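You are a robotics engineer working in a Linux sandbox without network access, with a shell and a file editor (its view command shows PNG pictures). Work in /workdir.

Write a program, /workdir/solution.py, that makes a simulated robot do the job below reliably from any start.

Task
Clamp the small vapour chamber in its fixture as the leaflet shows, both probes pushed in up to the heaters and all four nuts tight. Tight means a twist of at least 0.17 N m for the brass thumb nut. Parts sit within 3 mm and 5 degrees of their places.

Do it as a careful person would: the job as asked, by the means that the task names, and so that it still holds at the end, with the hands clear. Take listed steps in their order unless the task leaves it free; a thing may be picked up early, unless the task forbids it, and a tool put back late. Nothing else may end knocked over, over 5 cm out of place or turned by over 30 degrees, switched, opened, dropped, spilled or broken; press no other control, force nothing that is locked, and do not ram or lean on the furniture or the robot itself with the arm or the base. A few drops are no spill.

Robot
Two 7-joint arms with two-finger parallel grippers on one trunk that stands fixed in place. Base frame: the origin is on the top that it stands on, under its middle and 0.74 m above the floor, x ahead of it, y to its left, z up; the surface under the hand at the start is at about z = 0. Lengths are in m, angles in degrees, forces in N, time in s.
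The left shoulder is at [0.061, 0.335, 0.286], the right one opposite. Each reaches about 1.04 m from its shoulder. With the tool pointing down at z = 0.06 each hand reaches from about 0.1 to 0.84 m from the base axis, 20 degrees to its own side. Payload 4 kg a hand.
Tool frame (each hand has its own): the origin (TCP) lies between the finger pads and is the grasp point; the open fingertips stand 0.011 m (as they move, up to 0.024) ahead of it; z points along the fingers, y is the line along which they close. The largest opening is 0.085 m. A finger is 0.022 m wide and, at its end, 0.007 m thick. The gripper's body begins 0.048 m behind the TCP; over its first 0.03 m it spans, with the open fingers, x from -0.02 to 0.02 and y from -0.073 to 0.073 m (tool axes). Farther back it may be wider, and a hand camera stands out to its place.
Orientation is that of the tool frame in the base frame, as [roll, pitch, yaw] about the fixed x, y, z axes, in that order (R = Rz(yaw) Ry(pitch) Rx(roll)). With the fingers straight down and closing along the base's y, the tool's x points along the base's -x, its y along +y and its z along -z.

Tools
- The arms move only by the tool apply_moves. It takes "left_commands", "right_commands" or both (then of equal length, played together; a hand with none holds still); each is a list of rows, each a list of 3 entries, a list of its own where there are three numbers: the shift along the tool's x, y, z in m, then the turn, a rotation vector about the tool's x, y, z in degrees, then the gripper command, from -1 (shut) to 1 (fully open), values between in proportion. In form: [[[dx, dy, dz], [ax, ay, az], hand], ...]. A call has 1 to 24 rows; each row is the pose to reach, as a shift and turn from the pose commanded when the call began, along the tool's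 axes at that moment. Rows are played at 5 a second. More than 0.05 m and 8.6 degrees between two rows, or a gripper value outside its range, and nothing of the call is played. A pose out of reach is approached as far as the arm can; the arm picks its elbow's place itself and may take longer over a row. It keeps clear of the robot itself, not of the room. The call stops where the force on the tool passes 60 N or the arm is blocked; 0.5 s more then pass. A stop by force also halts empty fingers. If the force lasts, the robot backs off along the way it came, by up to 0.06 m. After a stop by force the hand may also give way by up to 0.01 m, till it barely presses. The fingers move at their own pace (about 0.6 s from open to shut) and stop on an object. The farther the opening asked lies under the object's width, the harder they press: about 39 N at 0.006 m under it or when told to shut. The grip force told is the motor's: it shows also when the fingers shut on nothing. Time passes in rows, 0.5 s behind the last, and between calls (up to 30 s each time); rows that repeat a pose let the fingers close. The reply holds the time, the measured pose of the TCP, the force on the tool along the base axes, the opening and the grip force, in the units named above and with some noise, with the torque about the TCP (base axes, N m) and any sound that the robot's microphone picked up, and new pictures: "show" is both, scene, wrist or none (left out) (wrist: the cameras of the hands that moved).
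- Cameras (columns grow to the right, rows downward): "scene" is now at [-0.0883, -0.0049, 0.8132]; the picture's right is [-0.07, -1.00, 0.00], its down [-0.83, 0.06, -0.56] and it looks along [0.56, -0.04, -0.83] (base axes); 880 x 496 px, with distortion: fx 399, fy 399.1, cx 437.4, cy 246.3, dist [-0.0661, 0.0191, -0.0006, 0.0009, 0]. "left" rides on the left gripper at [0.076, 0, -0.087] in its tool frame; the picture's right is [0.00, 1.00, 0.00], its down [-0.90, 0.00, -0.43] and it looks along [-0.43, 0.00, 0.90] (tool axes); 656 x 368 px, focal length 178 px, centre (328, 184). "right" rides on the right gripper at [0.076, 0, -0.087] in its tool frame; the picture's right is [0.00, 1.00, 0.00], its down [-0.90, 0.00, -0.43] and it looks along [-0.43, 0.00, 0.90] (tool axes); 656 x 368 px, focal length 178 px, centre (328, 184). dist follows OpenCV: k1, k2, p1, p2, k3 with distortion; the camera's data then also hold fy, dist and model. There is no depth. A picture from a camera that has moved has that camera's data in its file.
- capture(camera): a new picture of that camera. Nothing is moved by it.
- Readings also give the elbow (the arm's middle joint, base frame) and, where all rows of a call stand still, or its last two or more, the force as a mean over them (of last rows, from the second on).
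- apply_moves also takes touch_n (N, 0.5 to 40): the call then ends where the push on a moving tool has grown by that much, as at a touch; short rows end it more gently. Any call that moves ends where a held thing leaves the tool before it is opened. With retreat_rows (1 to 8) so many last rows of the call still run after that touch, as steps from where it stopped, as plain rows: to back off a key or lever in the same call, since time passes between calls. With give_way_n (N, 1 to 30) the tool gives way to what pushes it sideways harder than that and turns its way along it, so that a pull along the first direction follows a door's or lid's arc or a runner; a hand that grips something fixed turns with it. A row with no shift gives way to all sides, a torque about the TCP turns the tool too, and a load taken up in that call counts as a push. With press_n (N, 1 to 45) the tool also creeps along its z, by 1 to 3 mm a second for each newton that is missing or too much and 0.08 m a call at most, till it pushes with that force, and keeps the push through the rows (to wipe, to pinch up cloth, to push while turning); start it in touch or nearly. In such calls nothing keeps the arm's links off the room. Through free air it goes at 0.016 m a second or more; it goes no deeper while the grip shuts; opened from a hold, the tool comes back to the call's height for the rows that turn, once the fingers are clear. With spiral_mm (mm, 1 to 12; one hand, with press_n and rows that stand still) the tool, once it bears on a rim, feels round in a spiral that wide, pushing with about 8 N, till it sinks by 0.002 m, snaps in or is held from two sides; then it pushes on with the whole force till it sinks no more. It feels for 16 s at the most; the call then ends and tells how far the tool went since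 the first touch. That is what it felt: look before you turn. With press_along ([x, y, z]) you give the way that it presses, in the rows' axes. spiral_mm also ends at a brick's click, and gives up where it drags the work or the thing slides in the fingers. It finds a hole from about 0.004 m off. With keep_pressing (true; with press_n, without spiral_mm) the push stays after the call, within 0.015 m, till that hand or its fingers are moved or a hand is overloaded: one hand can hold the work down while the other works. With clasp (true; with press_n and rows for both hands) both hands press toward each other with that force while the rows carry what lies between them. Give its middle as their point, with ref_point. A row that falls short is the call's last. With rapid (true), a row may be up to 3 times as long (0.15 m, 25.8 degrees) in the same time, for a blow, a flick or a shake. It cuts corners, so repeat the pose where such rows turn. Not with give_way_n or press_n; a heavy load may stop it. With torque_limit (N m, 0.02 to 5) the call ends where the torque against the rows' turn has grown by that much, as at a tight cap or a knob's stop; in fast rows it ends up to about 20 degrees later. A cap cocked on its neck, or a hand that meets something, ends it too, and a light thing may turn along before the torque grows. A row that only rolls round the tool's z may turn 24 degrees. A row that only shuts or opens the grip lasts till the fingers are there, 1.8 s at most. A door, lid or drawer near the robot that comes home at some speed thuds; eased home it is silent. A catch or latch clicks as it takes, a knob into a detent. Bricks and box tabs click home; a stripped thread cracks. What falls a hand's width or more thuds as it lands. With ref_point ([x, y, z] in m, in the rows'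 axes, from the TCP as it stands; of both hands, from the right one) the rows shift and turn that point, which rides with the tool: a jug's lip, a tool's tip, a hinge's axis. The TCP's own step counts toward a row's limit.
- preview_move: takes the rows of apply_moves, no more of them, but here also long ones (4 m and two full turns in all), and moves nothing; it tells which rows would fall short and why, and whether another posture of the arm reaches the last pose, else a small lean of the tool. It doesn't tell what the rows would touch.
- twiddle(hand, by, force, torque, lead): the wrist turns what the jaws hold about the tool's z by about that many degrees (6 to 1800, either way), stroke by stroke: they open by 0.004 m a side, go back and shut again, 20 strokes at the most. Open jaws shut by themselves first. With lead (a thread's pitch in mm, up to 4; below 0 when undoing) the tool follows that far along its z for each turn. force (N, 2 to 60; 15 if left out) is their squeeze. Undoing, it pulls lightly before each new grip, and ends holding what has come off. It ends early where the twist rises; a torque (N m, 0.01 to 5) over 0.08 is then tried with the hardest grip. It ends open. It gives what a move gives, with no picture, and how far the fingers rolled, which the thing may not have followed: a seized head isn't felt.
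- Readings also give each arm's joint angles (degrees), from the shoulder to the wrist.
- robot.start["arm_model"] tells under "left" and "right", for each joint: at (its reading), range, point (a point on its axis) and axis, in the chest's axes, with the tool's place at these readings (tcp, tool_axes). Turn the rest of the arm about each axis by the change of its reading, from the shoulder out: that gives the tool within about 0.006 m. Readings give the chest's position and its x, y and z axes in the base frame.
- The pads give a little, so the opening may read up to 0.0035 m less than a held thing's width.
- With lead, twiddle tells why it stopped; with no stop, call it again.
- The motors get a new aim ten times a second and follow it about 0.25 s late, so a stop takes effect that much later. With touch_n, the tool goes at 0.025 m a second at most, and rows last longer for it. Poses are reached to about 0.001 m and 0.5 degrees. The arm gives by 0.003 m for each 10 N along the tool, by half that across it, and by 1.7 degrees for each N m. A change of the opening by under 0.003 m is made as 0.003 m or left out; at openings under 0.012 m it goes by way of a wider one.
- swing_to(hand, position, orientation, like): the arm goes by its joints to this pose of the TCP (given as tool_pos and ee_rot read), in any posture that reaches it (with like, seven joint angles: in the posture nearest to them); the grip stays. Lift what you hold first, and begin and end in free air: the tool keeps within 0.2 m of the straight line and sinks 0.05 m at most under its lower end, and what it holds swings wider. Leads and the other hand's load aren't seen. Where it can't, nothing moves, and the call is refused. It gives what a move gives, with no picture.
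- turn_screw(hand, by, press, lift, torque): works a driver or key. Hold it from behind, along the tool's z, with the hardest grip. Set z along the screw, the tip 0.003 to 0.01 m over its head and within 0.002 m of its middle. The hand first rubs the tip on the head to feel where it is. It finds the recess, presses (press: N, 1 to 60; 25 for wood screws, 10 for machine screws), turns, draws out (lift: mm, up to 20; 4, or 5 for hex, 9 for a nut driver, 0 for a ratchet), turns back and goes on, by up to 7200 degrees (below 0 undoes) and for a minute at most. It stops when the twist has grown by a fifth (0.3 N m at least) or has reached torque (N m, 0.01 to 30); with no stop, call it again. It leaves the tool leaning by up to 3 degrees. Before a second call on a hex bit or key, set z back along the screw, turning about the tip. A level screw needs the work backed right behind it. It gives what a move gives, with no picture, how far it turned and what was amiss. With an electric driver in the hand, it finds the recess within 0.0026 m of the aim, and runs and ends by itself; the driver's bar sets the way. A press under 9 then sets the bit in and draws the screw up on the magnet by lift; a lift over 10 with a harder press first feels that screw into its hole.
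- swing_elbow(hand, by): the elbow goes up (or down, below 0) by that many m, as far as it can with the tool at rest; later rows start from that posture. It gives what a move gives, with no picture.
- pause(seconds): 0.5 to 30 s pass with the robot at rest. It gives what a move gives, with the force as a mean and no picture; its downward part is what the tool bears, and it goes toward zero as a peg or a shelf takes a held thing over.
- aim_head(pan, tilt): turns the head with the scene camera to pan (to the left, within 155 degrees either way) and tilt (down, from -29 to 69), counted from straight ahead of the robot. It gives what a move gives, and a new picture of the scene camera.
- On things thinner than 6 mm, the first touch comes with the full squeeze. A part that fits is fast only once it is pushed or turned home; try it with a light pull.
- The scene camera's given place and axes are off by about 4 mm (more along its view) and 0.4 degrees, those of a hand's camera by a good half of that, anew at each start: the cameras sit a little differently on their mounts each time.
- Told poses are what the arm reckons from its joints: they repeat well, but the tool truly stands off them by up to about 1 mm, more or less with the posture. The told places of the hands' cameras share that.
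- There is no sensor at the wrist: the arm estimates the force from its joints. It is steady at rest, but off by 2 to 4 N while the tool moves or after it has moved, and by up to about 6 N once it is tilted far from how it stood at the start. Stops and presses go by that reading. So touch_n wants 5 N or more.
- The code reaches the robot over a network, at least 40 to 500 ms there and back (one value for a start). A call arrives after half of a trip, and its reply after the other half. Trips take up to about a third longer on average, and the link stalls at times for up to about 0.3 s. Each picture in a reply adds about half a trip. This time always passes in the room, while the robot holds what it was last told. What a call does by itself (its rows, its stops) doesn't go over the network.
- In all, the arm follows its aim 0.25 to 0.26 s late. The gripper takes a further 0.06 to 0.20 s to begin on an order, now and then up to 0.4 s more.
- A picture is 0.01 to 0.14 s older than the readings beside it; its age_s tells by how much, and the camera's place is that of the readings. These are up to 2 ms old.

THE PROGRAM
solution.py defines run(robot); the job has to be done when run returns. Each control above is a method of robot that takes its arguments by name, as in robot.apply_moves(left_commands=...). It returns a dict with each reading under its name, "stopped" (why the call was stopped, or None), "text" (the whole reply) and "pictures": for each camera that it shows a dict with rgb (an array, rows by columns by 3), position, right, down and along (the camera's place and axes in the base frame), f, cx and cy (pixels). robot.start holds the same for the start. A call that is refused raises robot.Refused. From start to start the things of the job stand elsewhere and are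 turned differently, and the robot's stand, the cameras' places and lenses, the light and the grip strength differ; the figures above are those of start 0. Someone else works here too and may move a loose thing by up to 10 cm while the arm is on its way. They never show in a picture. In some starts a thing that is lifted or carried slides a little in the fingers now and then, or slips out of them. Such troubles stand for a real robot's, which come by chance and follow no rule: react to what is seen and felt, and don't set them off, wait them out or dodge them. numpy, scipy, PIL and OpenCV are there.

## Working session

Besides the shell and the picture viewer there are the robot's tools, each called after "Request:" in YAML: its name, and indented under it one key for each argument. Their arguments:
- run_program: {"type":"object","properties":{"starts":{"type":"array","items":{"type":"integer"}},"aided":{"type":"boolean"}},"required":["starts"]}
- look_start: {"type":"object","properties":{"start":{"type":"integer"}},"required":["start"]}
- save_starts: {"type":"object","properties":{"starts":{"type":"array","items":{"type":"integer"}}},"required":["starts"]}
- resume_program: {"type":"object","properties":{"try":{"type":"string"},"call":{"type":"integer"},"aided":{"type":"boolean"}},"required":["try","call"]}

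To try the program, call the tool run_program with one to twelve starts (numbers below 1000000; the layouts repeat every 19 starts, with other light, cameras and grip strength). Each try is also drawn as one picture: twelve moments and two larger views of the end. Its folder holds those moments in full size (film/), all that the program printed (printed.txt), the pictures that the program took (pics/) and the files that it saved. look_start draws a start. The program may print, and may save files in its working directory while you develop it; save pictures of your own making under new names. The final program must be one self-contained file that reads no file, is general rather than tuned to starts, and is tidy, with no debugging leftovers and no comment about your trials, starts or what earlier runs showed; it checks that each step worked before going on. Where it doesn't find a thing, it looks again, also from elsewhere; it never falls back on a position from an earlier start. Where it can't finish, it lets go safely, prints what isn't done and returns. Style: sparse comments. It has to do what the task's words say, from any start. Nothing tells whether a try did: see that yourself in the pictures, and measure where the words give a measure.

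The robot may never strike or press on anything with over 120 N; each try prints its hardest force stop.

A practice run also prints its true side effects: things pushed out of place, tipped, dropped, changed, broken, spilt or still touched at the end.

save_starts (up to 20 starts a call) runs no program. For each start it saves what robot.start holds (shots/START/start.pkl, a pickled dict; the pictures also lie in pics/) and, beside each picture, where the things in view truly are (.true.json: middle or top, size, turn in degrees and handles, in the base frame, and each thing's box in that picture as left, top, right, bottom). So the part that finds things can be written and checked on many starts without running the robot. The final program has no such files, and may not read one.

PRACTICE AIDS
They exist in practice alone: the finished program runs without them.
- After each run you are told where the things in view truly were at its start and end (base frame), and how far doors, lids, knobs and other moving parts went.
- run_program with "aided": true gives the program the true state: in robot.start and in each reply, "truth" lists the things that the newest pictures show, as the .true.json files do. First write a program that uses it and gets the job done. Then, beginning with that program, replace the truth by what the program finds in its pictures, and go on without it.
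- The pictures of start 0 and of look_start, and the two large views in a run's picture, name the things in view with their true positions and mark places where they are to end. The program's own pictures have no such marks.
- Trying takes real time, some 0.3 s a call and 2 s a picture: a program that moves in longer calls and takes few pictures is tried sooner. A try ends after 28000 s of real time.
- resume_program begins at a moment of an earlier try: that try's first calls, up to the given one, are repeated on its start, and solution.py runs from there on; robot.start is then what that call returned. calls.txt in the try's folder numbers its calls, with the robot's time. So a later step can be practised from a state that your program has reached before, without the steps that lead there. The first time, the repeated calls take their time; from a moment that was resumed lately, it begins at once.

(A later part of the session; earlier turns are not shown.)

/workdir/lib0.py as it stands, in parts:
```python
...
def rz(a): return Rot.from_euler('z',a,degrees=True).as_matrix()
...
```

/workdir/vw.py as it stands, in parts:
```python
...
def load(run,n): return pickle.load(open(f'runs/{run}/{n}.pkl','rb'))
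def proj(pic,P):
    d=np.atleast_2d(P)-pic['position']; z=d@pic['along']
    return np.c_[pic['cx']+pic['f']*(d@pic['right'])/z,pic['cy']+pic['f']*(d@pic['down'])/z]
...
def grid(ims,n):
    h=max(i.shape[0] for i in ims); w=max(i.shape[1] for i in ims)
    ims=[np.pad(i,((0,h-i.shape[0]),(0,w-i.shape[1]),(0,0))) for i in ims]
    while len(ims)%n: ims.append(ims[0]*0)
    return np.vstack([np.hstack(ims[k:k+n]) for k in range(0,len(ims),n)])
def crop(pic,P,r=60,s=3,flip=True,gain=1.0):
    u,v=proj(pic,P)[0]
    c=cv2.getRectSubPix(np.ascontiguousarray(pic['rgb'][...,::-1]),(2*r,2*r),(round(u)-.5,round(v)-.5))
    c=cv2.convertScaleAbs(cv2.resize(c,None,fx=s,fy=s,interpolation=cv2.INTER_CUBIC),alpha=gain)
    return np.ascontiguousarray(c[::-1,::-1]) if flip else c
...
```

Request:
run_program:
  starts: [6]

```text
start 6: the program ran to its end; ended at 106 s after 81 calls; force stops 0; side effects: none; picture: runs/004_start6/film.png
truly, at the start (base frame, m): heater cradle middle [0.202, 0.136, 0.009], turned -125.0 degrees; copper heater middle [0.272, 0.401, 0.012], turned 112.0 degrees; thermocouple probe middle [0.317, -0.159, 0.008], turned 170.0 degrees; copper heater middle [0.308, 0.255, 0.012], turned -153.0 degrees; thermocouple probe middle [0.4, -0.152, 0.008], turned 15.0 degrees; small vapour chamber middle [0.451, 0.174, 0.002], turned -90.0 degrees; flanged heat sink middle [0.428, 0.361, 0.016], turned -16.0 degrees; spacer sleeve middle [0.303, -0.299, 0.013], turned -100.0 degrees; spacer sleeve middle [0.328, 0.154, 0.013], turned 135.0 degrees; spacer sleeve middle [0.213, -0.179, 0.013], turned 161.0 degrees; spacer sleeve middle [0.436, 0.013, 0.013], turned 40.0 degrees; brass thumb nut middle [0.361, -0.366, 0.009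], turned 100.0 degrees; brass thumb nut middle [0.456, 0.071, 0.009], turned -77.0 degrees; brass thumb nut middle [0.496, -0.318, 0.009], turned -21.0 degrees; brass thumb nut middle [0.206, -0.127, 0.009], turned -5.0 degrees; test stack leaflet middle [0.61, 0.022, 0.133], turned -92.0 degrees
truly, at the end (base frame, m): heater cradle middle [0.202, 0.136, 0.009], turned -125.0 degrees; copper heater middle [0.272, 0.401, 0.012], turned 112.0 degrees; thermocouple probe middle [0.317, -0.159, 0.008], turned 170.0 degrees; copper heater middle [0.308, 0.255, 0.012], turned -153.0 degrees; thermocouple probe middle [0.4, -0.152, 0.008], turned 15.0 degrees; small vapour chamber middle [0.451, 0.174, 0.002], turned -90.0 degrees; flanged heat sink middle [0.428, 0.361, 0.016], turned -16.0 degrees; spacer sleeve middle [0.303, -0.299, 0.013], turned -100.0 degrees; spacer sleeve middle [0.328, 0.154, 0.013], turned 135.0 degrees; spacer sleeve middle [0.213, -0.179, 0.013], turned 161.0 degrees; spacer sleeve middle [0.436, 0.013, 0.013], turned 40.0 degrees; brass thumb nut middle [0.361, -0.366, 0.009], turned 100.0 degrees; brass thumb nut middle [0.456, 0.071, 0.009], turned -77.0 degrees; brass thumb nut middle [0.496, -0.318, 0.009], turned -21.0 degrees; brass thumb nut middle [0.206, -0.127, 0.009], turned -5.0 degrees; test stack leaflet middle [0.61, 0.022, 0.133], turned -92.0 degrees

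left -90 20 [-0.1  0.7  0.2] [ 0.1  -0.19 -0.13] [55.0, 21.1, 23.5, 118.5, -42.3, 38.2, -90.5] [-1.2, -1.1, -1.8]
left -90 0 [-0.1  0.1 -1.4] [-0.2  0.3  0.3] [60.2, 9.6, 36.5, 109.1, -6.7, 63.5, -111.4] [-0.2, -2.0, -0.4]
left -90 0 [0.  0.1 0.2] [ 0.  -0.1  0.1] [33.8, 4.1, 50.9, 115.0, -3.6, 62.4, -71.3] [0.4, -1.8, 0.4]
right -90 0 [ 0.1  0.4 -0.1] [ 0.1 -0.1  0.1] [19.8, 16.8, -5.6, 136.0, 3.5, 27.2, 61.8] [0.2, -1.5, -1.9]
right -90 0 [ 0.2 -0.8  0.1] [ 0.1 -0.1  0.1] [19.5, 16.8, -5.6, 136.1, 3.5, 27.1, 62.1] [0.6, -1.4, -1.7]
right -90 0 [0.3 0.4 0. ] [ 0.1  0.3 -0.3] [19.4, 17.0, -5.7, 135.7, 3.2, 27.7, 62.0] [1.2, -1.4, -1.4]
right -90 0 [0.1 0.3 0. ] [ 0.  -0.3  0.3] [19.9, 16.7, -5.6, 136.2, 3.7, 27.0, 61.7] [0.8, -0.9, -0.9]
right -90 0 [-0.3 -0.3  0. ] [-0.4  0.3 -0.2] [20.2, 17.0, -5.3, 135.6, 3.9, 27.9, 61.0] [1.2, -0.9, -1.4]
right -90 0 [ 0.   0.6 -0.1] [ 0.1  0.2 -0.2] [19.5, 17.1, -5.7, 135.7, 3.3, 27.6, 62.0] [-1.3, -1.4, -0.7]
right -90 0 [ 0.3 -0.6  0.8] [ 0.  -0.3  0.3] [19.5, 16.7, -5.6, 136.0, 3.7, 27.2, 62.1] [-1.2, -0.7, -1.2]
right -90 0 [ 0.1  0.4 -0.4] [ 0.1  0.2 -0.2] [19.4, 17.1, -5.7, 135.7, 3.3, 27.5, 61.9] [0.1, -1.4, -0.9]
right -90 0 [-0.9 -0.5 -0.5] [ 0.  -0.3  0.3] [19.7, 16.8, -5.6, 136.4, 3.8, 26.8, 61.8] [-1.3, -2.5, 0.6]
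right -90 0 [0.  0.4 0.5] [ 0.1  0.2 -0.2] [19.5, 16.9, -5.8, 135.8, 3.3, 27.7, 61.9] [-0.1, -2.8, 0.5]
right -90 0 [-0.4  0.1 -0.4] [-0.  -0.1 -0.2] [20.5, 20.5, -4.8, 137.6, 4.6, 22.0, 60.5] [-0.5, -2.1, -3.4]
right -90 0 [ 0.4 -0.3 -0.2] [ 0.  -0.1  0.3] [21.2, 24.3, -4.0, 138.7, 5.7, 17.0, 60.0] [-0.7, -1.7, -0.3]
right -90 0 [-0.2  0.   0.4] [-0.  -0.1 -0.2] [21.9, 26.1, -3.3, 139.3, 5.9, 14.6, 59.2] [0.5, -1.6, -0.4]
STOP stopped in row 10 (right hand): the force on the tool changed by as much as was asked; the commanded pose now lies on the row's line, as far along as the tool got
1 0.0852 [0.2998, -0.2199, 0.0108] [-0.1, -1.6, 2.0]
[0.2998, -0.2199, 0.0108] [-0.3, -1.5, 1.2]
STOP stopped in row 7 (right hand): the force on the tool changed by as much as was asked; the commanded pose now lies on the row's line, as far along as the tool got
0.3 0.0553 [0.3005, -0.2202, 0.0197] [1.0, -1.4, 0.9]
[0.3004, -0.2203, 0.0198] [0.8, -1.6, -0.2]
STOP stopped in row 6 (right hand): the force on the tool changed by as much as was asked; the commanded pose now lies on the row's line, as far along as the tool got
-0.5 0.0213 [0.3, -0.2198, 0.024] [-2.6, 0.5, 0.7]
[0.3, -0.2198, 0.024] [-2.6, 0.3, 0.0]
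```

```bash
cd /workdir; cat runs/004_start6/printed.txt | head -42 | cut -c1-1200
```

```text
{'stopped': None, 'right hand would fall short': 'row 2, 3 (row 2: joint 4 at its end (1 is at the shoulder); short by 0.227 m and 0.0 degrees; another posture of the arm reaches the last pose)', 'pictures': {}}
right hand would fall short: row 2, 3 (row 2: joint 4 at its end (1 is at the shoulder); short by 0.227 m and 0.0 degrees; another posture of the arm reaches the last pose)
None every row is in reach
right 0 0 [-0.2  0.1 -0.1] [0.  0.  0.1] [33.0, 36.3, -18.5, 94.3, 13.8, 51.7, 123.3] [1.4, -1.7, -1.2]
right 0 0 [0.4 0.  0.4] [0.  0.  0.1] [32.4, 29.7, -19.4, 86.7, 10.4, 65.4, 126.3] [-1.1, -1.5, 0.1]
right 0 0 [ 0.2 -0.2 -0.5] [-0.  -0.1 -0.4] [39.1, 30.9, -19.1, 104.9, 13.5, 46.4, 114.6] [-0.7, -1.9, -1.0]
right 0 25 [-0.8  0.6  0.1] [-0.   0.2  0.3] [66.7, 23.0, -1.0, 116.4, 40.2, 37.6, 81.0] [1.7, -1.3, -0.2]
right 90 0 [0.9 0.  0.6] [ 0.   0.  -0.2] [20.1, 52.3, -63.0, 91.8, 49.6, 67.7, 175.5] [-0.8, -1.0, -2.0]
right 90 0 [ 0.7  0.3 -0.7] [ 0. -0.  0.] [68.6, 31.5, 28.9, 105.3, -19.8, 48.2, -119.9] [-0.6, 0.2, -1.5]
right 90 0 [-0.2 -0.8  0.9] [-0. -0.  0.] [73.6, 30.5, 30.8, 86.8, -16.4, 67.2, -129.9] [1.2, -1.0, 1.5]
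right 180 0 [ 0.1  0.1 -0.2] [-0.2  0.2  0.1] [60.0, 27.4, 5.7, 108.8, -3.9, 44.2, -52.1] [-0.1, 0.8, -0.8]
right 180 0 [-0.4 -0.4 -0.3] [ 0.2 -0.1  0. ] [54.6, 30.8, 7.3, 102.4, -5.2, 46.9, -44.7] [-0.6, -1.7, -0.2]
right -90 0 [-0.6  0.5  0. ] [ 0. -0. -0.] [32.0, 28.1, -17.8, 109.8, 11.9, 43.9, 33.5] [0.4, -1.0, 1.2]
right -90 0 [0.4 0.  0.3] [-0.  -0.  -0.1] [39.4, 33.3, -17.3, 99.7, 12.5, 48.9, 27.6] [-1.2, -2.2, -1.3]
right -90 20 [ 0.   0.1 -0.2] [-0.   -0.09 -0.07] [50.1, 39.7, -12.4, 83.3, 18.1, 76.3, 21.8] [0.5, -2.3, -0.2]
right -90 0 [ 0.6 -0.1  0.4] [-0.2  0.3 -0. ] [16.9, 9.8, -14.4, 107.2, 2.7, 63.7, 57.7] [0.6, -1.6, -0.2]
right -90 0 [ 0.2 -0.1 -0.1] [ 0.  -0.2 -0. ] [-10.1, 3.8, 3.6, 113.9, -0.3, 62.1, 103.8] [0.4, -0.9, -1.1]
left 0 0 [-0.4  0.2 -0.2] [0.2 0.  0.1] [23.3, 37.2, -30.8, 97.0, 23.0, 52.4, 116.7] [-0.6, 1.7, 1.4]
left 0 0 [0.  0.2 0.1] [ 0.  -0.2  0.1] [20.7, 30.5, -34.6, 89.6, 18.6, 65.6, 120.5] [-0.5, -0.1, 0.1]
left 0 0 [-0.6  0.4  0. ] [ 0.1  0.2 -0.4] [27.6, 31.9, -32.9, 107.7, 22.9, 47.2, 108.0] [1.0, 0.2, 0.9]
left 0 25 [ 0.9  0.2 -0.1] [-0.18 -0.    0.32] [52.3, 22.3, -17.7, 119.6, 49.9, 40.4, 72.1] [-0.2, -0.4, 0.9]
left 90 0 [-0.2 -0.5  0.9] [ 0.  -0.1  0.1] [35.8, 25.5, -9.1, 112.8, 6.0, 42.1, 41.3] [-1.3, -1.0, 1.6]
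left 90 0 [-0.3 -0.1 -0.5] [ 0.1 -0.1  0.1] [43.0, 30.7, -9.2, 103.4, 6.7, 46.4, 34.4] [-1.6, 0.7, 1.1]
left 90 0 [0.2 0.4 0.4] [-0.1  0.2 -0.5] [35.6, 17.1, -8.5, 105.0, 2.6, 58.2, 45.3] [-0.2, -1.2, 0.6]
left 180 0 [ 0.9 -0.7 -1. ] [ 0.1 -0.1  0.2] [61.1, 25.7, 9.4, 112.3, -5.9, 42.4, -48.5] [0.2, 0.4, 1.8]
left 180 0 [-0.6  0.9  0.4] [0.1 0.  0.2] [54.3, 29.2, 9.4, 105.5, -6.2, 45.8, -41.9] [-1.8, 0.6, 0.1]
left -90 0 [-0.3 -0.7 -0.2] [-0.3  0.  -0.1] [74.4, 36.2, 33.7, 98.1, -24.5, 53.0, -120.7] [-1.5, -0.2, 1.9]
left -90 0 [0.9 0.1 0.7] [ 0.2 -0.1 -0.1] [71.1, 30.7, 34.7, 108.3, -22.8, 48.0, -114.6] [-2.0, -0.8, 0.6]
left -90 20 [-0.1  0.7  0.2] [ 0.1  -0.19 -0.13] [55.0, 21.1, 23.5, 118.5, -42.3, 38.2, -90.5] [-1.2, -1.1, -1.8]
left -90 0 [-0.1  0.1 -1.4] [-0.2  0.3  0.3] [60.2, 9.6, 36.5, 109.1, -6.7, 63.5, -111.4] [-0.2, -2.0, -0.4]
left -90 0 [0.  0.1 0.2] [ 0.  -0.1  0.1] [33.8, 4.1, 50.9, 115.0, -3.6, 62.4, -71.3] [0.4, -1.8, 0.4]
right -90 0 [ 0.1  0.4 -0.1] [ 0.1 -0.1  0.1] [19.8, 16.8, -5.6, 136.0, 3.5, 27.2, 61.8] [0.2, -1.5, -1.9]
right -90 0 [ 0.2 -0.8  0.1] [ 0.1 -0.1  0.1] [19.5, 16.8, -5.6, 136.1, 3.5, 27.1, 62.1] [0.6, -1.4, -1.7]
right -90 0 [0.3 0.4 0. ] [ 0.1  0.3 -0.3] [19.4, 17.0, -5.7, 135.7, 3.2, 27.7, 62.0] [1.2, -1.4, -1.4]
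right -90 0 [0.1 0.3 0. ] [ 0.  -0.3  0.3] [19.9, 16.7, -5.6, 136.2, 3.7, 27.0, 61.7] [0.8, -0.9, -0.9]
right -90 0 [-0.3 -0.3  0. ] [-0.4  0.3 -0.2] [20.2, 17.0, -5.3, 135.6, 3.9, 27.9, 61.0] [1.2, -0.9, -1.4]
right -90 0 [ 0.   0.6 -0.1] [ 0.1  0.2 -0.2] [19.5, 17.1, -5.7, 135.7, 3.3, 27.6, 62.0] [-1.3, -1.4, -0.7]
right -90 0 [ 0.3 -0.6  0.8] [ 0.  -0.3  0.3] [19.5, 16.7, -5.6, 136.0, 3.7, 27.2, 62.1] [-1.2, -0.7, -1.2]
right -90 0 [ 0.1  0.4 -0.4] [ 0.1  0.2 -0.2] [19.4, 17.1, -5.7, 135.7, 3.3, 27.5, 61.9] [0.1, -1.4, -0.9]
right -90 0 [-0.9 -0.5 -0.5] [ 0.  -0.3  0.3] [19.7, 16.8, -5.6, 136.4, 3.8, 26.8, 61.8] [-1.3, -2.5, 0.6]
right -90 0 [0.  0.4 0.5] [ 0.1  0.2 -0.2] [19.5, 16.9, -5.8, 135.8, 3.3, 27.7, 61.9] [-0.1, -2.8, 0.5]
right -90 0 [-0.4  0.1 -0.4] [-0.  -0.1 -0.2] [20.5, 20.5, -4.8, 137.6, 4.6, 22.0, 60.5] [-0.5, -2.1, -3.4]
```

```bash
cd /workdir; cat > tmp/fx2.py <<'E'
import sys; sys.path.insert(0,'/workdir')
from vw import *
from scipy.optimize import least_squares
from scipy.ndimage import map_coordinates
def cam(d,x,mode):
    pic,(p,R)=d
    if mode=='A':
        M=np.c_[pic['right'],pic['down'],pic['along']]; c=pic['position']
        u,_,vt=np.linalg.svd(M); M=u@vt
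    else:
        a=np.radians(25.45); M=R@np.array([[0,1,0],[-np.cos(a),0,-np.sin(a)],[-np.sin(a),0,np.cos(a)]]).T; c=p+R@[0.0757,0,-0.0863]
    c=c+R@x[:3]*1e-3; M=M@Rot.from_rotvec(np.radians(x[3:6])).as_matrix()
    return dict(position=c,right=M[:,0],down=M[:,1],along=M[:,2],f=pic['f'],cx=pic['cx']-.5,cy=pic['cy']-.5)
N=50
def model(x):
    cx,cy,a,L,W,H=x[6:12]
    t=np.linspace(-.47,.47,N); P=[];T=[]
    for s in -1,1:
        P+=[np.c_[np.full(N,s*W/2),t*L,np.full(N,H)],np.c_[t*W,np.full(N,s*L/2),np.full(N,H)]]
        T+=[np.tile([0,-s,0],(N,1)),np.tile([s,0,0],(N,1))]
    R=Rot.from_euler('z',a,degrees=True).as_matrix()
    return (np.vstack(P)@R.T+[cx,cy,0])*1e-3,np.vstack(T)@R.T
for h in 'right','left':
 D=[load('004_start6',f'{h}{k}') for k in range(12)]
 for mode in 'AB':
  x=np.array([0,0,0,0,0,0,346,11,0,179,149,12.,0])
  for it,w in enumerate([8,4,2,1.5,1.5]):
    obs=[]
    for d in D:
        P,T=model(x); c=cam(d,x,mode); uv=proj(c,P); t=proj(c,P+T*1e-3)-uv; t/=np.linalg.norm(t,axis=1)[:,None]; n=np.c_[-t[:,1],t[:,0]]
        s=np.arange(-w-1,w+1.01,.25); Q=uv[:,None]+n[:,None]*s[None,:,None]
        im=cv2.GaussianBlur(d[0]['rgb'].astype(np.float32),(0,0),.6)
        pr=np.stack([map_coordinates(im[...,j],[Q[...,1],Q[...,0]],order=3) for j in range(3)],-1)
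        g=np.linalg.norm(pr[:,4:]-pr[:,:-4],axis=2); s=s[2:-2]
        i=g[:,1:-1].argmax(1)+1; r=np.arange(len(i)); a,b,cc=g[r,i-1],g[r,i],g[r,i+1]
        ok=(b>15)&(b>=a)&(b>=cc)&(uv[:,0]>5)&(uv[:,0]<650)&(uv[:,1]>5)&(uv[:,1]<362)&(pr.sum(2).min(1)>90)
        o=s[i]+.25*.5*(a-cc)/(a-2*b+cc-1e-9)
        obs.append((ok,uv+n*o[:,None],n))
    def res(x):
        P,T=model(x)
        return np.concatenate([((proj(cam(d,x,mode),P)-q)*n).sum(1)[ok]+x[12] for d,(ok,q,n) in zip(D,obs)]+[x[:3]/20,x[3:6]/2])
    x=least_squares(res,x,loss='cauchy',f_scale=.3 if it>2 else 1).x
  r=res(x); print(h,mode,x.round(2),np.median(abs(r)))
  out=''
  for d,(ok,q,n) in zip(D,obs):
    P,T=model(x); e=((proj(cam(d,x,mode),P)-q)*n).sum(1)+x[12]
    out+=' '.join(f'{np.median(e[N*j:N*j+N][ok[N*j:N*j+N]]):.2f}' if ok[N*j:N*j+N].sum()>5 else '-' for j in range(4))+' | '
  print(out)
ims=[]
for k,c in [(0,[.271,.10,.012]),(0,[.42,.10,.012]),(2,[.271,.10,.012]),(3,[.271,.10,.012]),(7,[.271,.10,.012]),(8,[.42,.10,.012]),(5,[.271,-.078,.012]),(11,[.271,.1,.012])]:
    ims.append(crop(D[k][0],c,20,9))
cv2.imwrite('tmp/a.png',grid(ims,4))
E
python3 tmp/fx2.py
```

```text
right A [ -1.45  -1.47   4.2   -0.01  -0.    -0.02 345.5   11.26   0.08 178.35 147.94  11.19  -0.01] 0.17539428618905187
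0.21 -0.19 0.17 0.05 | 0.16 0.04 -0.14 -0.13 | 0.11 -0.20 -0.17 -0.13 | 0.01 -0.12 0.06 -0.20 | -0.12 - 0.29 -0.14 | -0.05 0.56 0.20 0.09 | -0.03 -0.05 0.03 0.12 | 0.05 0.21 -0.02 -0.14 | 0.40 0.18 -0.47 0.03 | 0.13 0.04 -0.05 - | -0.10 -0.02 -0.04 0.33 | -0.20 0.11 -0.10 0.97 | 
right B [ -0.78  -1.03   4.3   -0.24  -0.1   -0.02 346.54  10.62   0.05 177.31 146.95  11.13  -0.39] 0.1655113013545434
0.42 -0.17 0.16 0.04 | -0.05 -0.00 -0.05 -0.18 | 0.04 -0.07 0.08 -0.21 | 0.23 -0.28 0.14 0.12 | 0.07 - 0.17 -0.01 | -0.17 0.59 0.06 -0.09 | -0.06 0.17 -0.02 -0.02 | 0.05 -0.01 -0.14 -0.08 | 0.36 0.07 -0.38 0.09 | 0.13 -0.08 -0.10 - | -0.18 -0.05 0.13 0.78 | -0.06 0.28 -0.20 1.09 | 
left A [  2.1   -2.74  -0.49  -0.1   -0.08   0.01 347.02  10.99   0.18 178.69 148.     9.33  -0.18] 0.1781443868508896
-0.01 -0.04 0.03 -0.23 | 0.24 0.00 -0.22 -0.29 | -0.07 -0.05 0.10 -0.17 | 0.05 -0.16 0.25 -0.20 | -0.02 -0.28 0.21 -0.00 | 0.06 0.54 0.06 -0.04 | 0.05 -0.02 -0.09 -0.23 | 0.16 -0.11 -0.24 0.26 | -0.16 0.15 -0.22 0.13 | -0.07 0.30 0.42 0.22 | -0.00 0.04 0.09 0.42 | -0.12 0.04 0.02 0.30 | 
left B [  1.57  -3.34  -1.6   -0.02   0.01   0.07 347.3   11.16   0.12 178.38 147.78  10.62  -0.25] 0.18091968297169525
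-0.16 -0.06 0.01 -0.28 | 0.14 -0.01 -0.19 -0.27 | -0.22 0.17 0.15 -0.22 | 0.11 -0.05 0.23 -0.07 | 0.24 -0.16 -0.04 -0.04 | 0.08 0.36 0.00 -0.00 | 0.06 0.01 -0.03 -0.14 | -0.05 -0.21 -0.16 0.18 | -0.06 -0.13 -0.77 0.35 | 0.01 0.16 0.04 0.02 | -0.27 -0.04 0.31 0.38 | -0.02 0.16 0.07 0.48 | 
```

View /workdir/tmp/a.png

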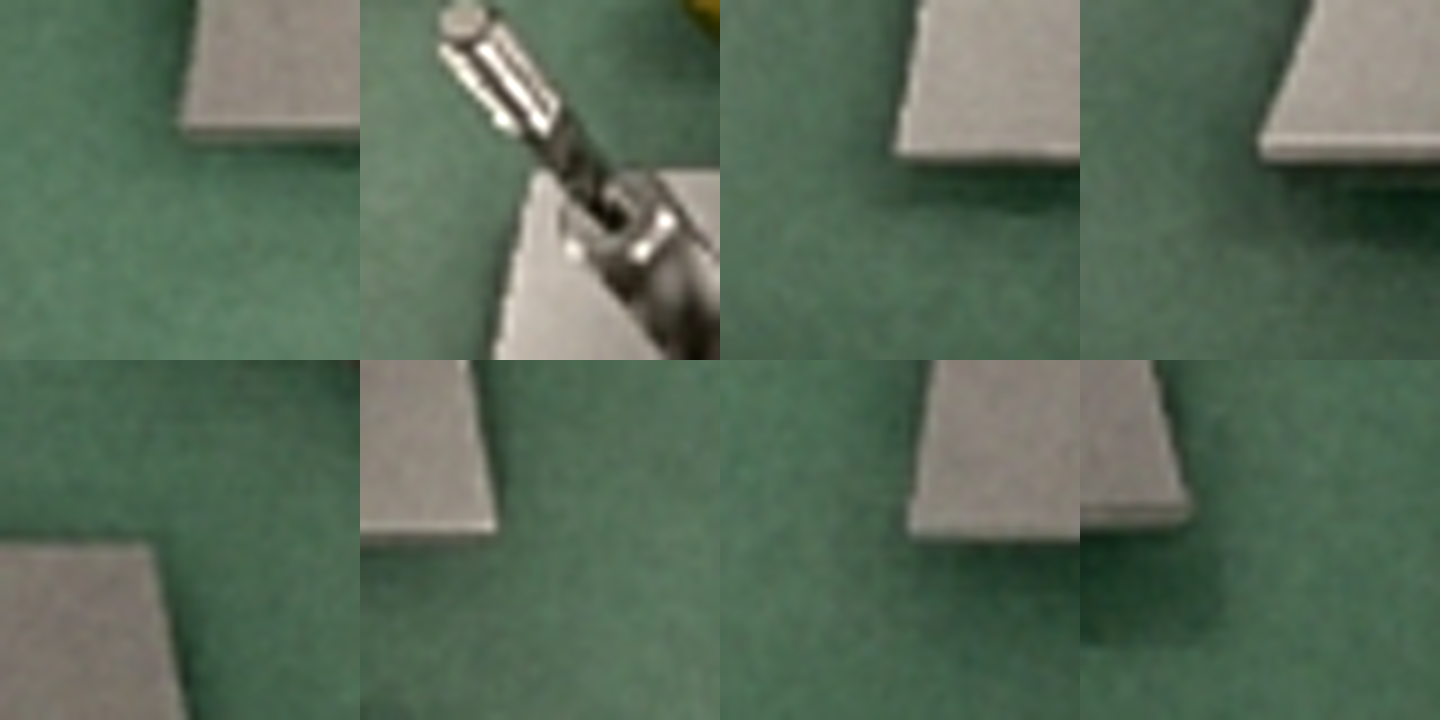

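```bash
cd /workdir; cat > tmp/ab.py <<'E'
import sys; sys.path.insert(0,'/workdir')
from vw import *
for h in 'right','left':
  for k in range(12):
    pic,(p,R)=load('004_start6',f'{h}{k}')
    M=np.c_[pic['right'],pic['down'],pic['along']]
    a=np.radians(25.5); M0=R@np.array([[0,1,0],[-np.cos(a),0,-np.sin(a)],[-np.sin(a),0,np.cos(a)]]).T
    print(h,p.round(2),((pic['position']-p-R@[0.0757,0,-0.0863])*1e3).round(1),np.degrees(Rot.from_matrix(M@M0.T).as_rotvec()).round(2))
E
python3 tmp/ab.py
python3 - <<'E'
s=open('/workdir/tmp/fx2.py').read()
s=s.replace("g=np.linalg.norm(pr[:,4:]-pr[:,:-4],axis=2)","ch=(pr[...,1]-pr[...,0])*3; g=abs(ch[:,4:]-ch[:,:-4])")
s=s.replace("def model(x):","def model(x,c):").replace("P,T=model(x); c=cam(d,x,mode)","c=cam(d,x,mode); P,T=model(x,c)").replace("        P,T=model(x)\n","").replace("proj(cam(d,x,mode),P)","proj(cam(d,x,mode),model(x,cam(d,x,mode))[0])").replace("P,T=model(x); e","e")
s=s.replace("    return (np.vstack(P)@R.T+[cx,cy,0])*1e-3,np.vstack(T)@R.T","""    P=(np.vstack(P)@R.T+[cx,cy,0])*1e-3;T=np.vstack(T)@R.T
    out=np.cross(T,[0,0,1.]); out*=np.sign(((P-[cx*1e-3,cy*1e-3,0])*out).sum(1))[:,None]
    far=((c['position']-P)*(out+[0,0,1])).sum(1)<0
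    return P+np.where(far[:,None],-out*.0015,[0,0,-.0015]),T""").replace("179,149","180,150")
s=s[:s.index('ims=[]')]
open('/workdir/tmp/fx3.py','w').write(s)
E
python3 tmp/fx3.py
```

```text
right [0.4  0.01 0.12] [-0.7  0.4  0.3] [0.07 0.12 0.01]
right [0.4  0.01 0.21] [-0.7  0.1  0.1] [0.09 0.08 0.02]
right [0.32 0.01 0.12] [-0.9  0.6  0.4] [ 0.05  0.15 -0.01]
right [0.33 0.01 0.15] [-0.8  0.2  0.1] [0.03 0.09 0.03]
right [0.35 0.07 0.12] [-0.6  0.1  0.2] [0.05 0.09 0.03]
right [ 0.35 -0.    0.12] [-0.8  0.2  0.5] [0.07 0.07 0.03]
right [0.34 0.07 0.21] [-0.6  0.6  0. ] [0.07 0.07 0.03]
right [0.29 0.01 0.12] [-0.6  0.2  0.5] [ 0.06  0.06 -0.02]
right [0.35 0.01 0.12] [-0.5  0.6  0.3] [0.   0.08 0.06]
right [ 0.34 -0.04  0.12] [-0.5  0.4  0.4] [ 0.06  0.11 -0.01]
right [0.35 0.02 0.12] [-0.7  0.2  0.3] [0.08 0.14 0.06]
right [0.34 0.01 0.15] [-0.6  0.7  0.2] [ 0.07  0.05 -0.01]
left [0.4  0.01 0.12] [ 0.2 -0.3  0.1] [-0.01  0.14  0.05]
left [0.4  0.01 0.21] [ 0.2 -0.3 -0. ] [0.02 0.14 0.03]
left [0.32 0.01 0.12] [-0.1 -0.2 -0.4] [-0.02  0.07  0.05]
left [0.33 0.01 0.15] [-0.4 -0.4 -0.3] [0.01 0.07 0.02]
left [0.34 0.07 0.12] [ 0.4 -0.4 -0.2] [0.06 0.07 0.02]
left [ 0.34 -0.    0.12] [ 0.1 -0.3 -0.3] [-0.01  0.06 -0.03]
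left [0.35 0.07 0.21] [ 0.1 -0.4 -0.4] [-0.01  0.07  0.05]
left [0.29 0.01 0.12] [-0.  -0.1  0.1] [0.02 0.1  0.05]
left [0.35 0.01 0.12] [ 0.2 -0.5 -0.1] [ 0.05  0.01 -0.  ]
left [ 0.34 -0.05  0.12] [ 0.1 -0.4  0.3] [0.07 0.07 0.04]
left [0.35 0.03 0.12] [-0.4 -0.4 -0.2] [0.07 0.11 0.03]
left [0.34 0.01 0.15] [ 0.2 -0.2 -0.3] [ 0.11  0.13 -0.03]
right A [ -1.47  -1.51   4.43   0.03  -0.     0.   345.44  11.16   0.01 180.15 150.23  11.29  -0.04] 0.18476086886072143
-0.43 -0.21 0.13 0.17 | 0.51 0.04 -0.13 -0.11 | 0.91 -0.39 -0.20 -0.09 | 0.01 -0.33 0.00 -0.07 | -0.09 - 0.25 -0.01 | -0.07 0.07 0.06 0.14 | -0.01 0.03 -0.04 0.20 | -0.01 0.19 0.15 -0.16 | 0.24 0.12 -0.08 -0.14 | 0.11 0.10 -0.08 - | -0.01 0.02 -0.14 -0.09 | -0.18 0.09 -0.28 - | 
right B [ -0.69  -1.15   4.15  -0.22  -0.08   0.02 346.47  10.54  -0.04 179.11 149.19  11.53  -0.47] 0.18395850547793602
-0.27 -0.24 0.15 0.16 | 0.23 -0.01 -0.02 -0.22 | 0.36 -0.30 0.13 -0.23 | 0.45 -0.64 0.02 0.17 | 0.04 - 0.13 0.16 | -0.21 0.14 0.03 0.00 | -0.08 0.23 -0.13 0.03 | -0.03 -0.03 0.06 -0.11 | 0.23 0.07 -0.04 -0.08 | 0.12 -0.03 -0.14 - | -0.07 0.02 0.04 0.35 | -0.04 0.23 -0.43 - | 
left A [  1.52  -3.01  -0.48   0.03  -0.02  -0.   346.91  10.9    0.18 179.88 149.62  10.41  -0.22] 0.24847097574857818
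0.37 -0.09 0.18 -0.21 | 0.22 -0.01 -0.14 -0.08 | 0.24 -0.13 0.02 0.01 | -0.08 -0.23 0.04 -0.15 | -0.16 0.25 0.03 -0.14 | -0.11 0.01 0.02 0.10 | 0.06 -0.10 -0.05 0.10 | 0.33 -0.28 -0.59 0.22 | 0.08 0.00 0.20 -0.01 | -0.18 0.36 0.40 0.13 | -0.02 -0.01 0.07 0.20 | -0.16 0.01 -0.12 - | 
left B [  1.16  -3.63  -1.04   0.07   0.1    0.03 347.15  11.08   0.17 179.04 148.9   11.47  -0.4 ] 0.2450384442742442
0.33 -0.09 0.14 -0.25 | 0.09 -0.03 -0.05 -0.08 | -0.00 0.07 0.01 0.02 | 0.04 -0.19 0.06 -0.02 | 0.04 0.55 -0.11 -0.22 | -0.07 -0.03 0.01 0.07 | 0.02 -0.05 0.01 0.21 | 0.06 -0.35 -0.27 0.13 | 0.09 -0.21 0.01 0.16 | -0.12 0.19 0.10 -0.01 | -0.34 -0.14 0.40 0.23 | -0.07 0.16 0.03 - | 
```

Request:
save_starts:
  starts: [19,20,21,22,23,24,25,26,27,28,29,30,31,32,33,34,35,36,37,38]

```text
shots/19: start.pkl, pics/000_scene.true.json, pics/000_right.true.json, pics/000_left.true.json
shots/20: start.pkl, pics/000_scene.true.json, pics/000_right.true.json, pics/000_left.true.json
shots/21: start.pkl, pics/000_scene.true.json, pics/000_right.true.json, pics/000_left.true.json
shots/22: start.pkl, pics/000_scene.true.json, pics/000_right.true.json, pics/000_left.true.json
shots/23: start.pkl, pics/000_scene.true.json, pics/000_right.true.json, pics/000_left.true.json
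shots/24: start.pkl, pics/000_scene.true.json, pics/000_right.true.json, pics/000_left.true.json
shots/25: start.pkl, pics/000_scene.true.json, pics/000_right.true.json, pics/000_left.true.json
shots/26: start.pkl, pics/000_scene.true.json, pics/000_right.true.json, pics/000_left.true.json
shots/27: start.pkl, pics/000_scene.true.json, pics/000_right.true.json, pics/000_left.true.json
shots/28: start.pkl, pics/000_scene.true.json, pics/000_right.true.json, pics/000_left.true.json
shots/29: start.pkl, pics/000_scene.true.json, pics/000_right.true.json, pics/000_left.true.json
shots/30: start.pkl, pics/000_scene.true.json, pics/000_right.true.json, pics/000_left.true.json
shots/31: start.pkl, pics/000_scene.true.json, pics/000_right.true.json, pics/000_left.true.json
shots/32: start.pkl, pics/000_scene.true.json, pics/000_right.true.json, pics/000_left.true.json
shots/33: start.pkl, pics/000_scene.true.json, pics/000_right.true.json, pics/000_left.true.json
shots/34: start.pkl, pics/000_scene.true.json, pics/000_right.true.json, pics/000_left.true.json
shots/35: start.pkl, pics/000_scene.true.json, pics/000_right.true.json, pics/000_left.true.json
shots/36: start.pkl, pics/000_scene.true.json, pics/000_right.true.json, pics/000_left.true.json
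shots/37: start.pkl, pics/000_scene.true.json, pics/000_right.true.json, pics/000_left.true.json
shots/38: start.pkl, pics/000_scene.true.json, pics/000_right.true.json, pics/000_left.true.json
```

Request:
save_starts:
  starts: [39,40,41,42,43,44,45,46,47,48,49,50,51,52,53,54,55,56]

```text
shots/39: start.pkl, pics/000_scene.true.json, pics/000_right.true.json, pics/000_left.true.json
shots/40: start.pkl, pics/000_scene.true.json, pics/000_right.true.json, pics/000_left.true.json
shots/41: start.pkl, pics/000_scene.true.json, pics/000_right.true.json, pics/000_left.true.json
shots/42: start.pkl, pics/000_scene.true.json, pics/000_right.true.json, pics/000_left.true.json
shots/43: start.pkl, pics/000_scene.true.json, pics/000_right.true.json, pics/000_left.true.json
shots/44: start.pkl, pics/000_scene.true.json, pics/000_right.true.json, pics/000_left.true.json
shots/45: start.pkl, pics/000_scene.true.json, pics/000_right.true.json, pics/000_left.true.json
shots/46: start.pkl, pics/000_scene.true.json, pics/000_right.true.json, pics/000_left.true.json
shots/47: start.pkl, pics/000_scene.true.json, pics/000_right.true.json, pics/000_left.true.json
shots/48: start.pkl, pics/000_scene.true.json, pics/000_right.true.json, pics/000_left.true.json
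shots/49: start.pkl, pics/000_scene.true.json, pics/000_right.true.json, pics/000_left.true.json
shots/50: start.pkl, pics/000_scene.true.json, pics/000_right.true.json, pics/000_left.true.json
shots/51: start.pkl, pics/000_scene.true.json, pics/000_right.true.json, pics/000_left.true.json
shots/52: start.pkl, pics/000_scene.true.json, pics/000_right.true.json, pics/000_left.true.json
shots/53: start.pkl, pics/000_scene.true.json, pics/000_right.true.json, pics/000_left.true.json
shots/54: start.pkl, pics/000_scene.true.json, pics/000_right.true.json, pics/000_left.true.json
shots/55: start.pkl, pics/000_scene.true.json, pics/000_right.true.json, pics/000_left.true.json
shots/56: start.pkl, pics/000_scene.true.json, pics/000_right.true.json, pics/000_left.true.json
```

```bash
cd /workdir
cat > tmp/col.py <<'E'
import sys; sys.path.insert(0,'/workdir')
from vw import *
import json
ims=[]
for i in range(57):
    d=pickle.load(open(f'shots/{i}/start.pkl','rb')); row=[]
    T=json.load(open(f'shots/{i}/pics/000_scene.true.json'))['things']
    im=d['pictures']['scene']['rgb'][...,::-1].copy()
    if i%3!=i//19: continue
    for n,m in (('cradle',1),('chamber',1),('heater',2),('nut',4),('probe',2),('sleeve',3),('sink',1)):
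        ts=[t for t in T if t['name'].endswith(n)]
        for k in range(m):
            if k>=len(ts): row.append(np.zeros((88,88,3),np.uint8)); continue
            b=ts[k]['box']; r=44 if n in('cradle','chamber','probe') else 64 if n=='sink' else 22
            row.append(cv2.resize(cv2.getRectSubPix(im,(r,r),((b[0]+b[2])//2+.5,(b[1]+b[3])//2+.5)),(88,88),interpolation=cv2.INTER_NEAREST))
    ims.append(np.hstack(row))
cv2.imwrite('tmp/a.png',np.vstack(ims))
E
python3 tmp/col.py; python3 - <<'E'
import json,pickle
for i in (6,25,44):
    d=pickle.load(open(f'/workdir/shots/{i}/start.pkl','rb'))
    print(d['left_tool_pos'],d['head pan, tilt'],[(t['centre'],t['yaw']) for t in json.load(open(f'/workdir/shots/{i}/pics/000_scene.true.json'))['things'][:3]])
E
```

```text
[0.4897, 0.4723, 0.3577] [-3.4, 61.0] [([0.202, 0.136, 0.009], -125.0), ([0.272, 0.401, 0.012], 112.0), ([0.317, -0.159, 0.008], 170.0)]
[0.4766, 0.361, 0.3174] [2.9, 62.0] [([0.202, 0.136, 0.009], -125.0), ([0.272, 0.401, 0.012], 112.0), ([0.317, -0.159, 0.008], 170.0)]
[0.477, 0.403, 0.2847] [21.2, 54.8] [([0.202, 0.136, 0.009], -125.0), ([0.272, 0.401, 0.012], 112.0), ([0.317, -0.159, 0.008], 170.0)]Traceback (most recent call last):
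  File "/workdir/tmp/col.py", line 14, in <module>
    b=ts[k]['box']; r=44 if n in('cradle','chamber','probe') else 64 if n=='sink' else 22
      ~~~~~^^^^^^^
KeyError: 'box'
```

View /workdir/tmp/a.png

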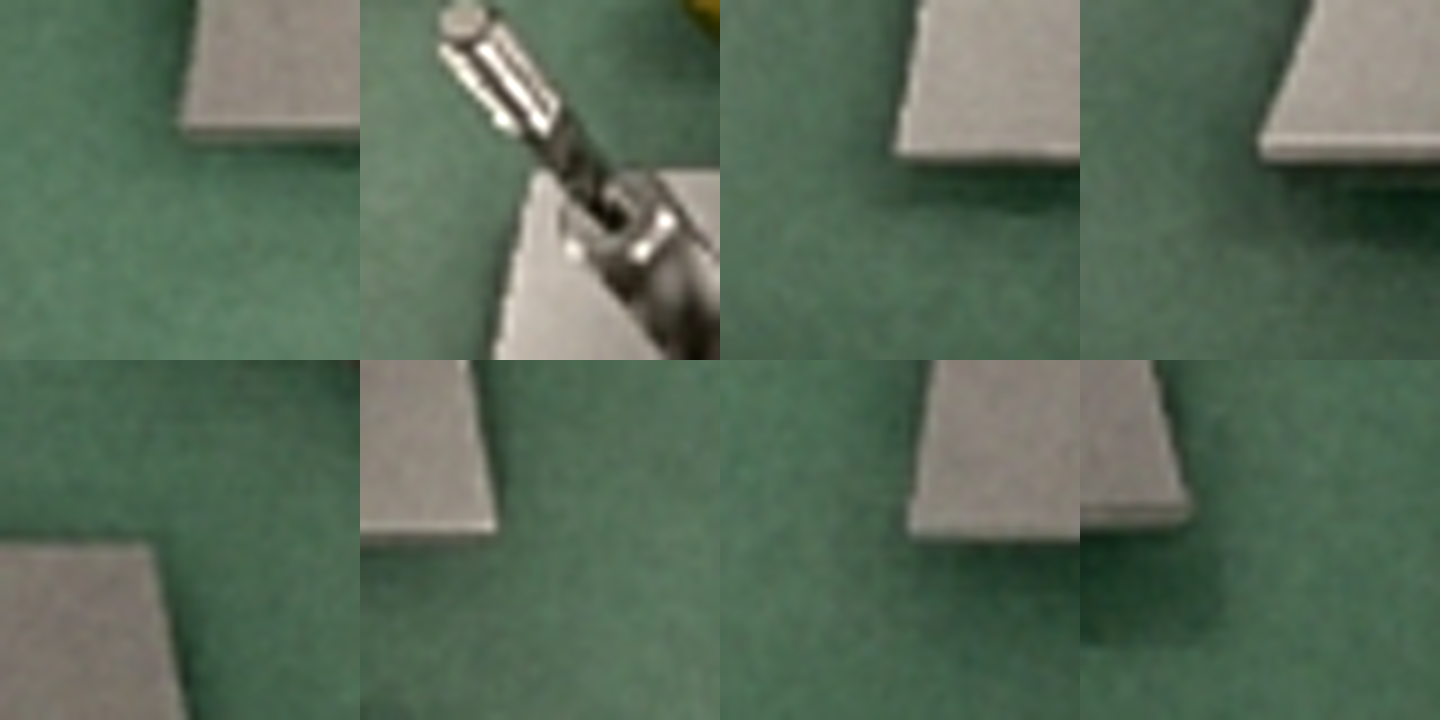

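```bash
cd /workdir; sed -i "s/if t\['name'\].endswith(n)\]/if t['name'].endswith(n) and 'box' in t]/" tmp/col.py; python3 tmp/col.py
```

```text
(no output)
```

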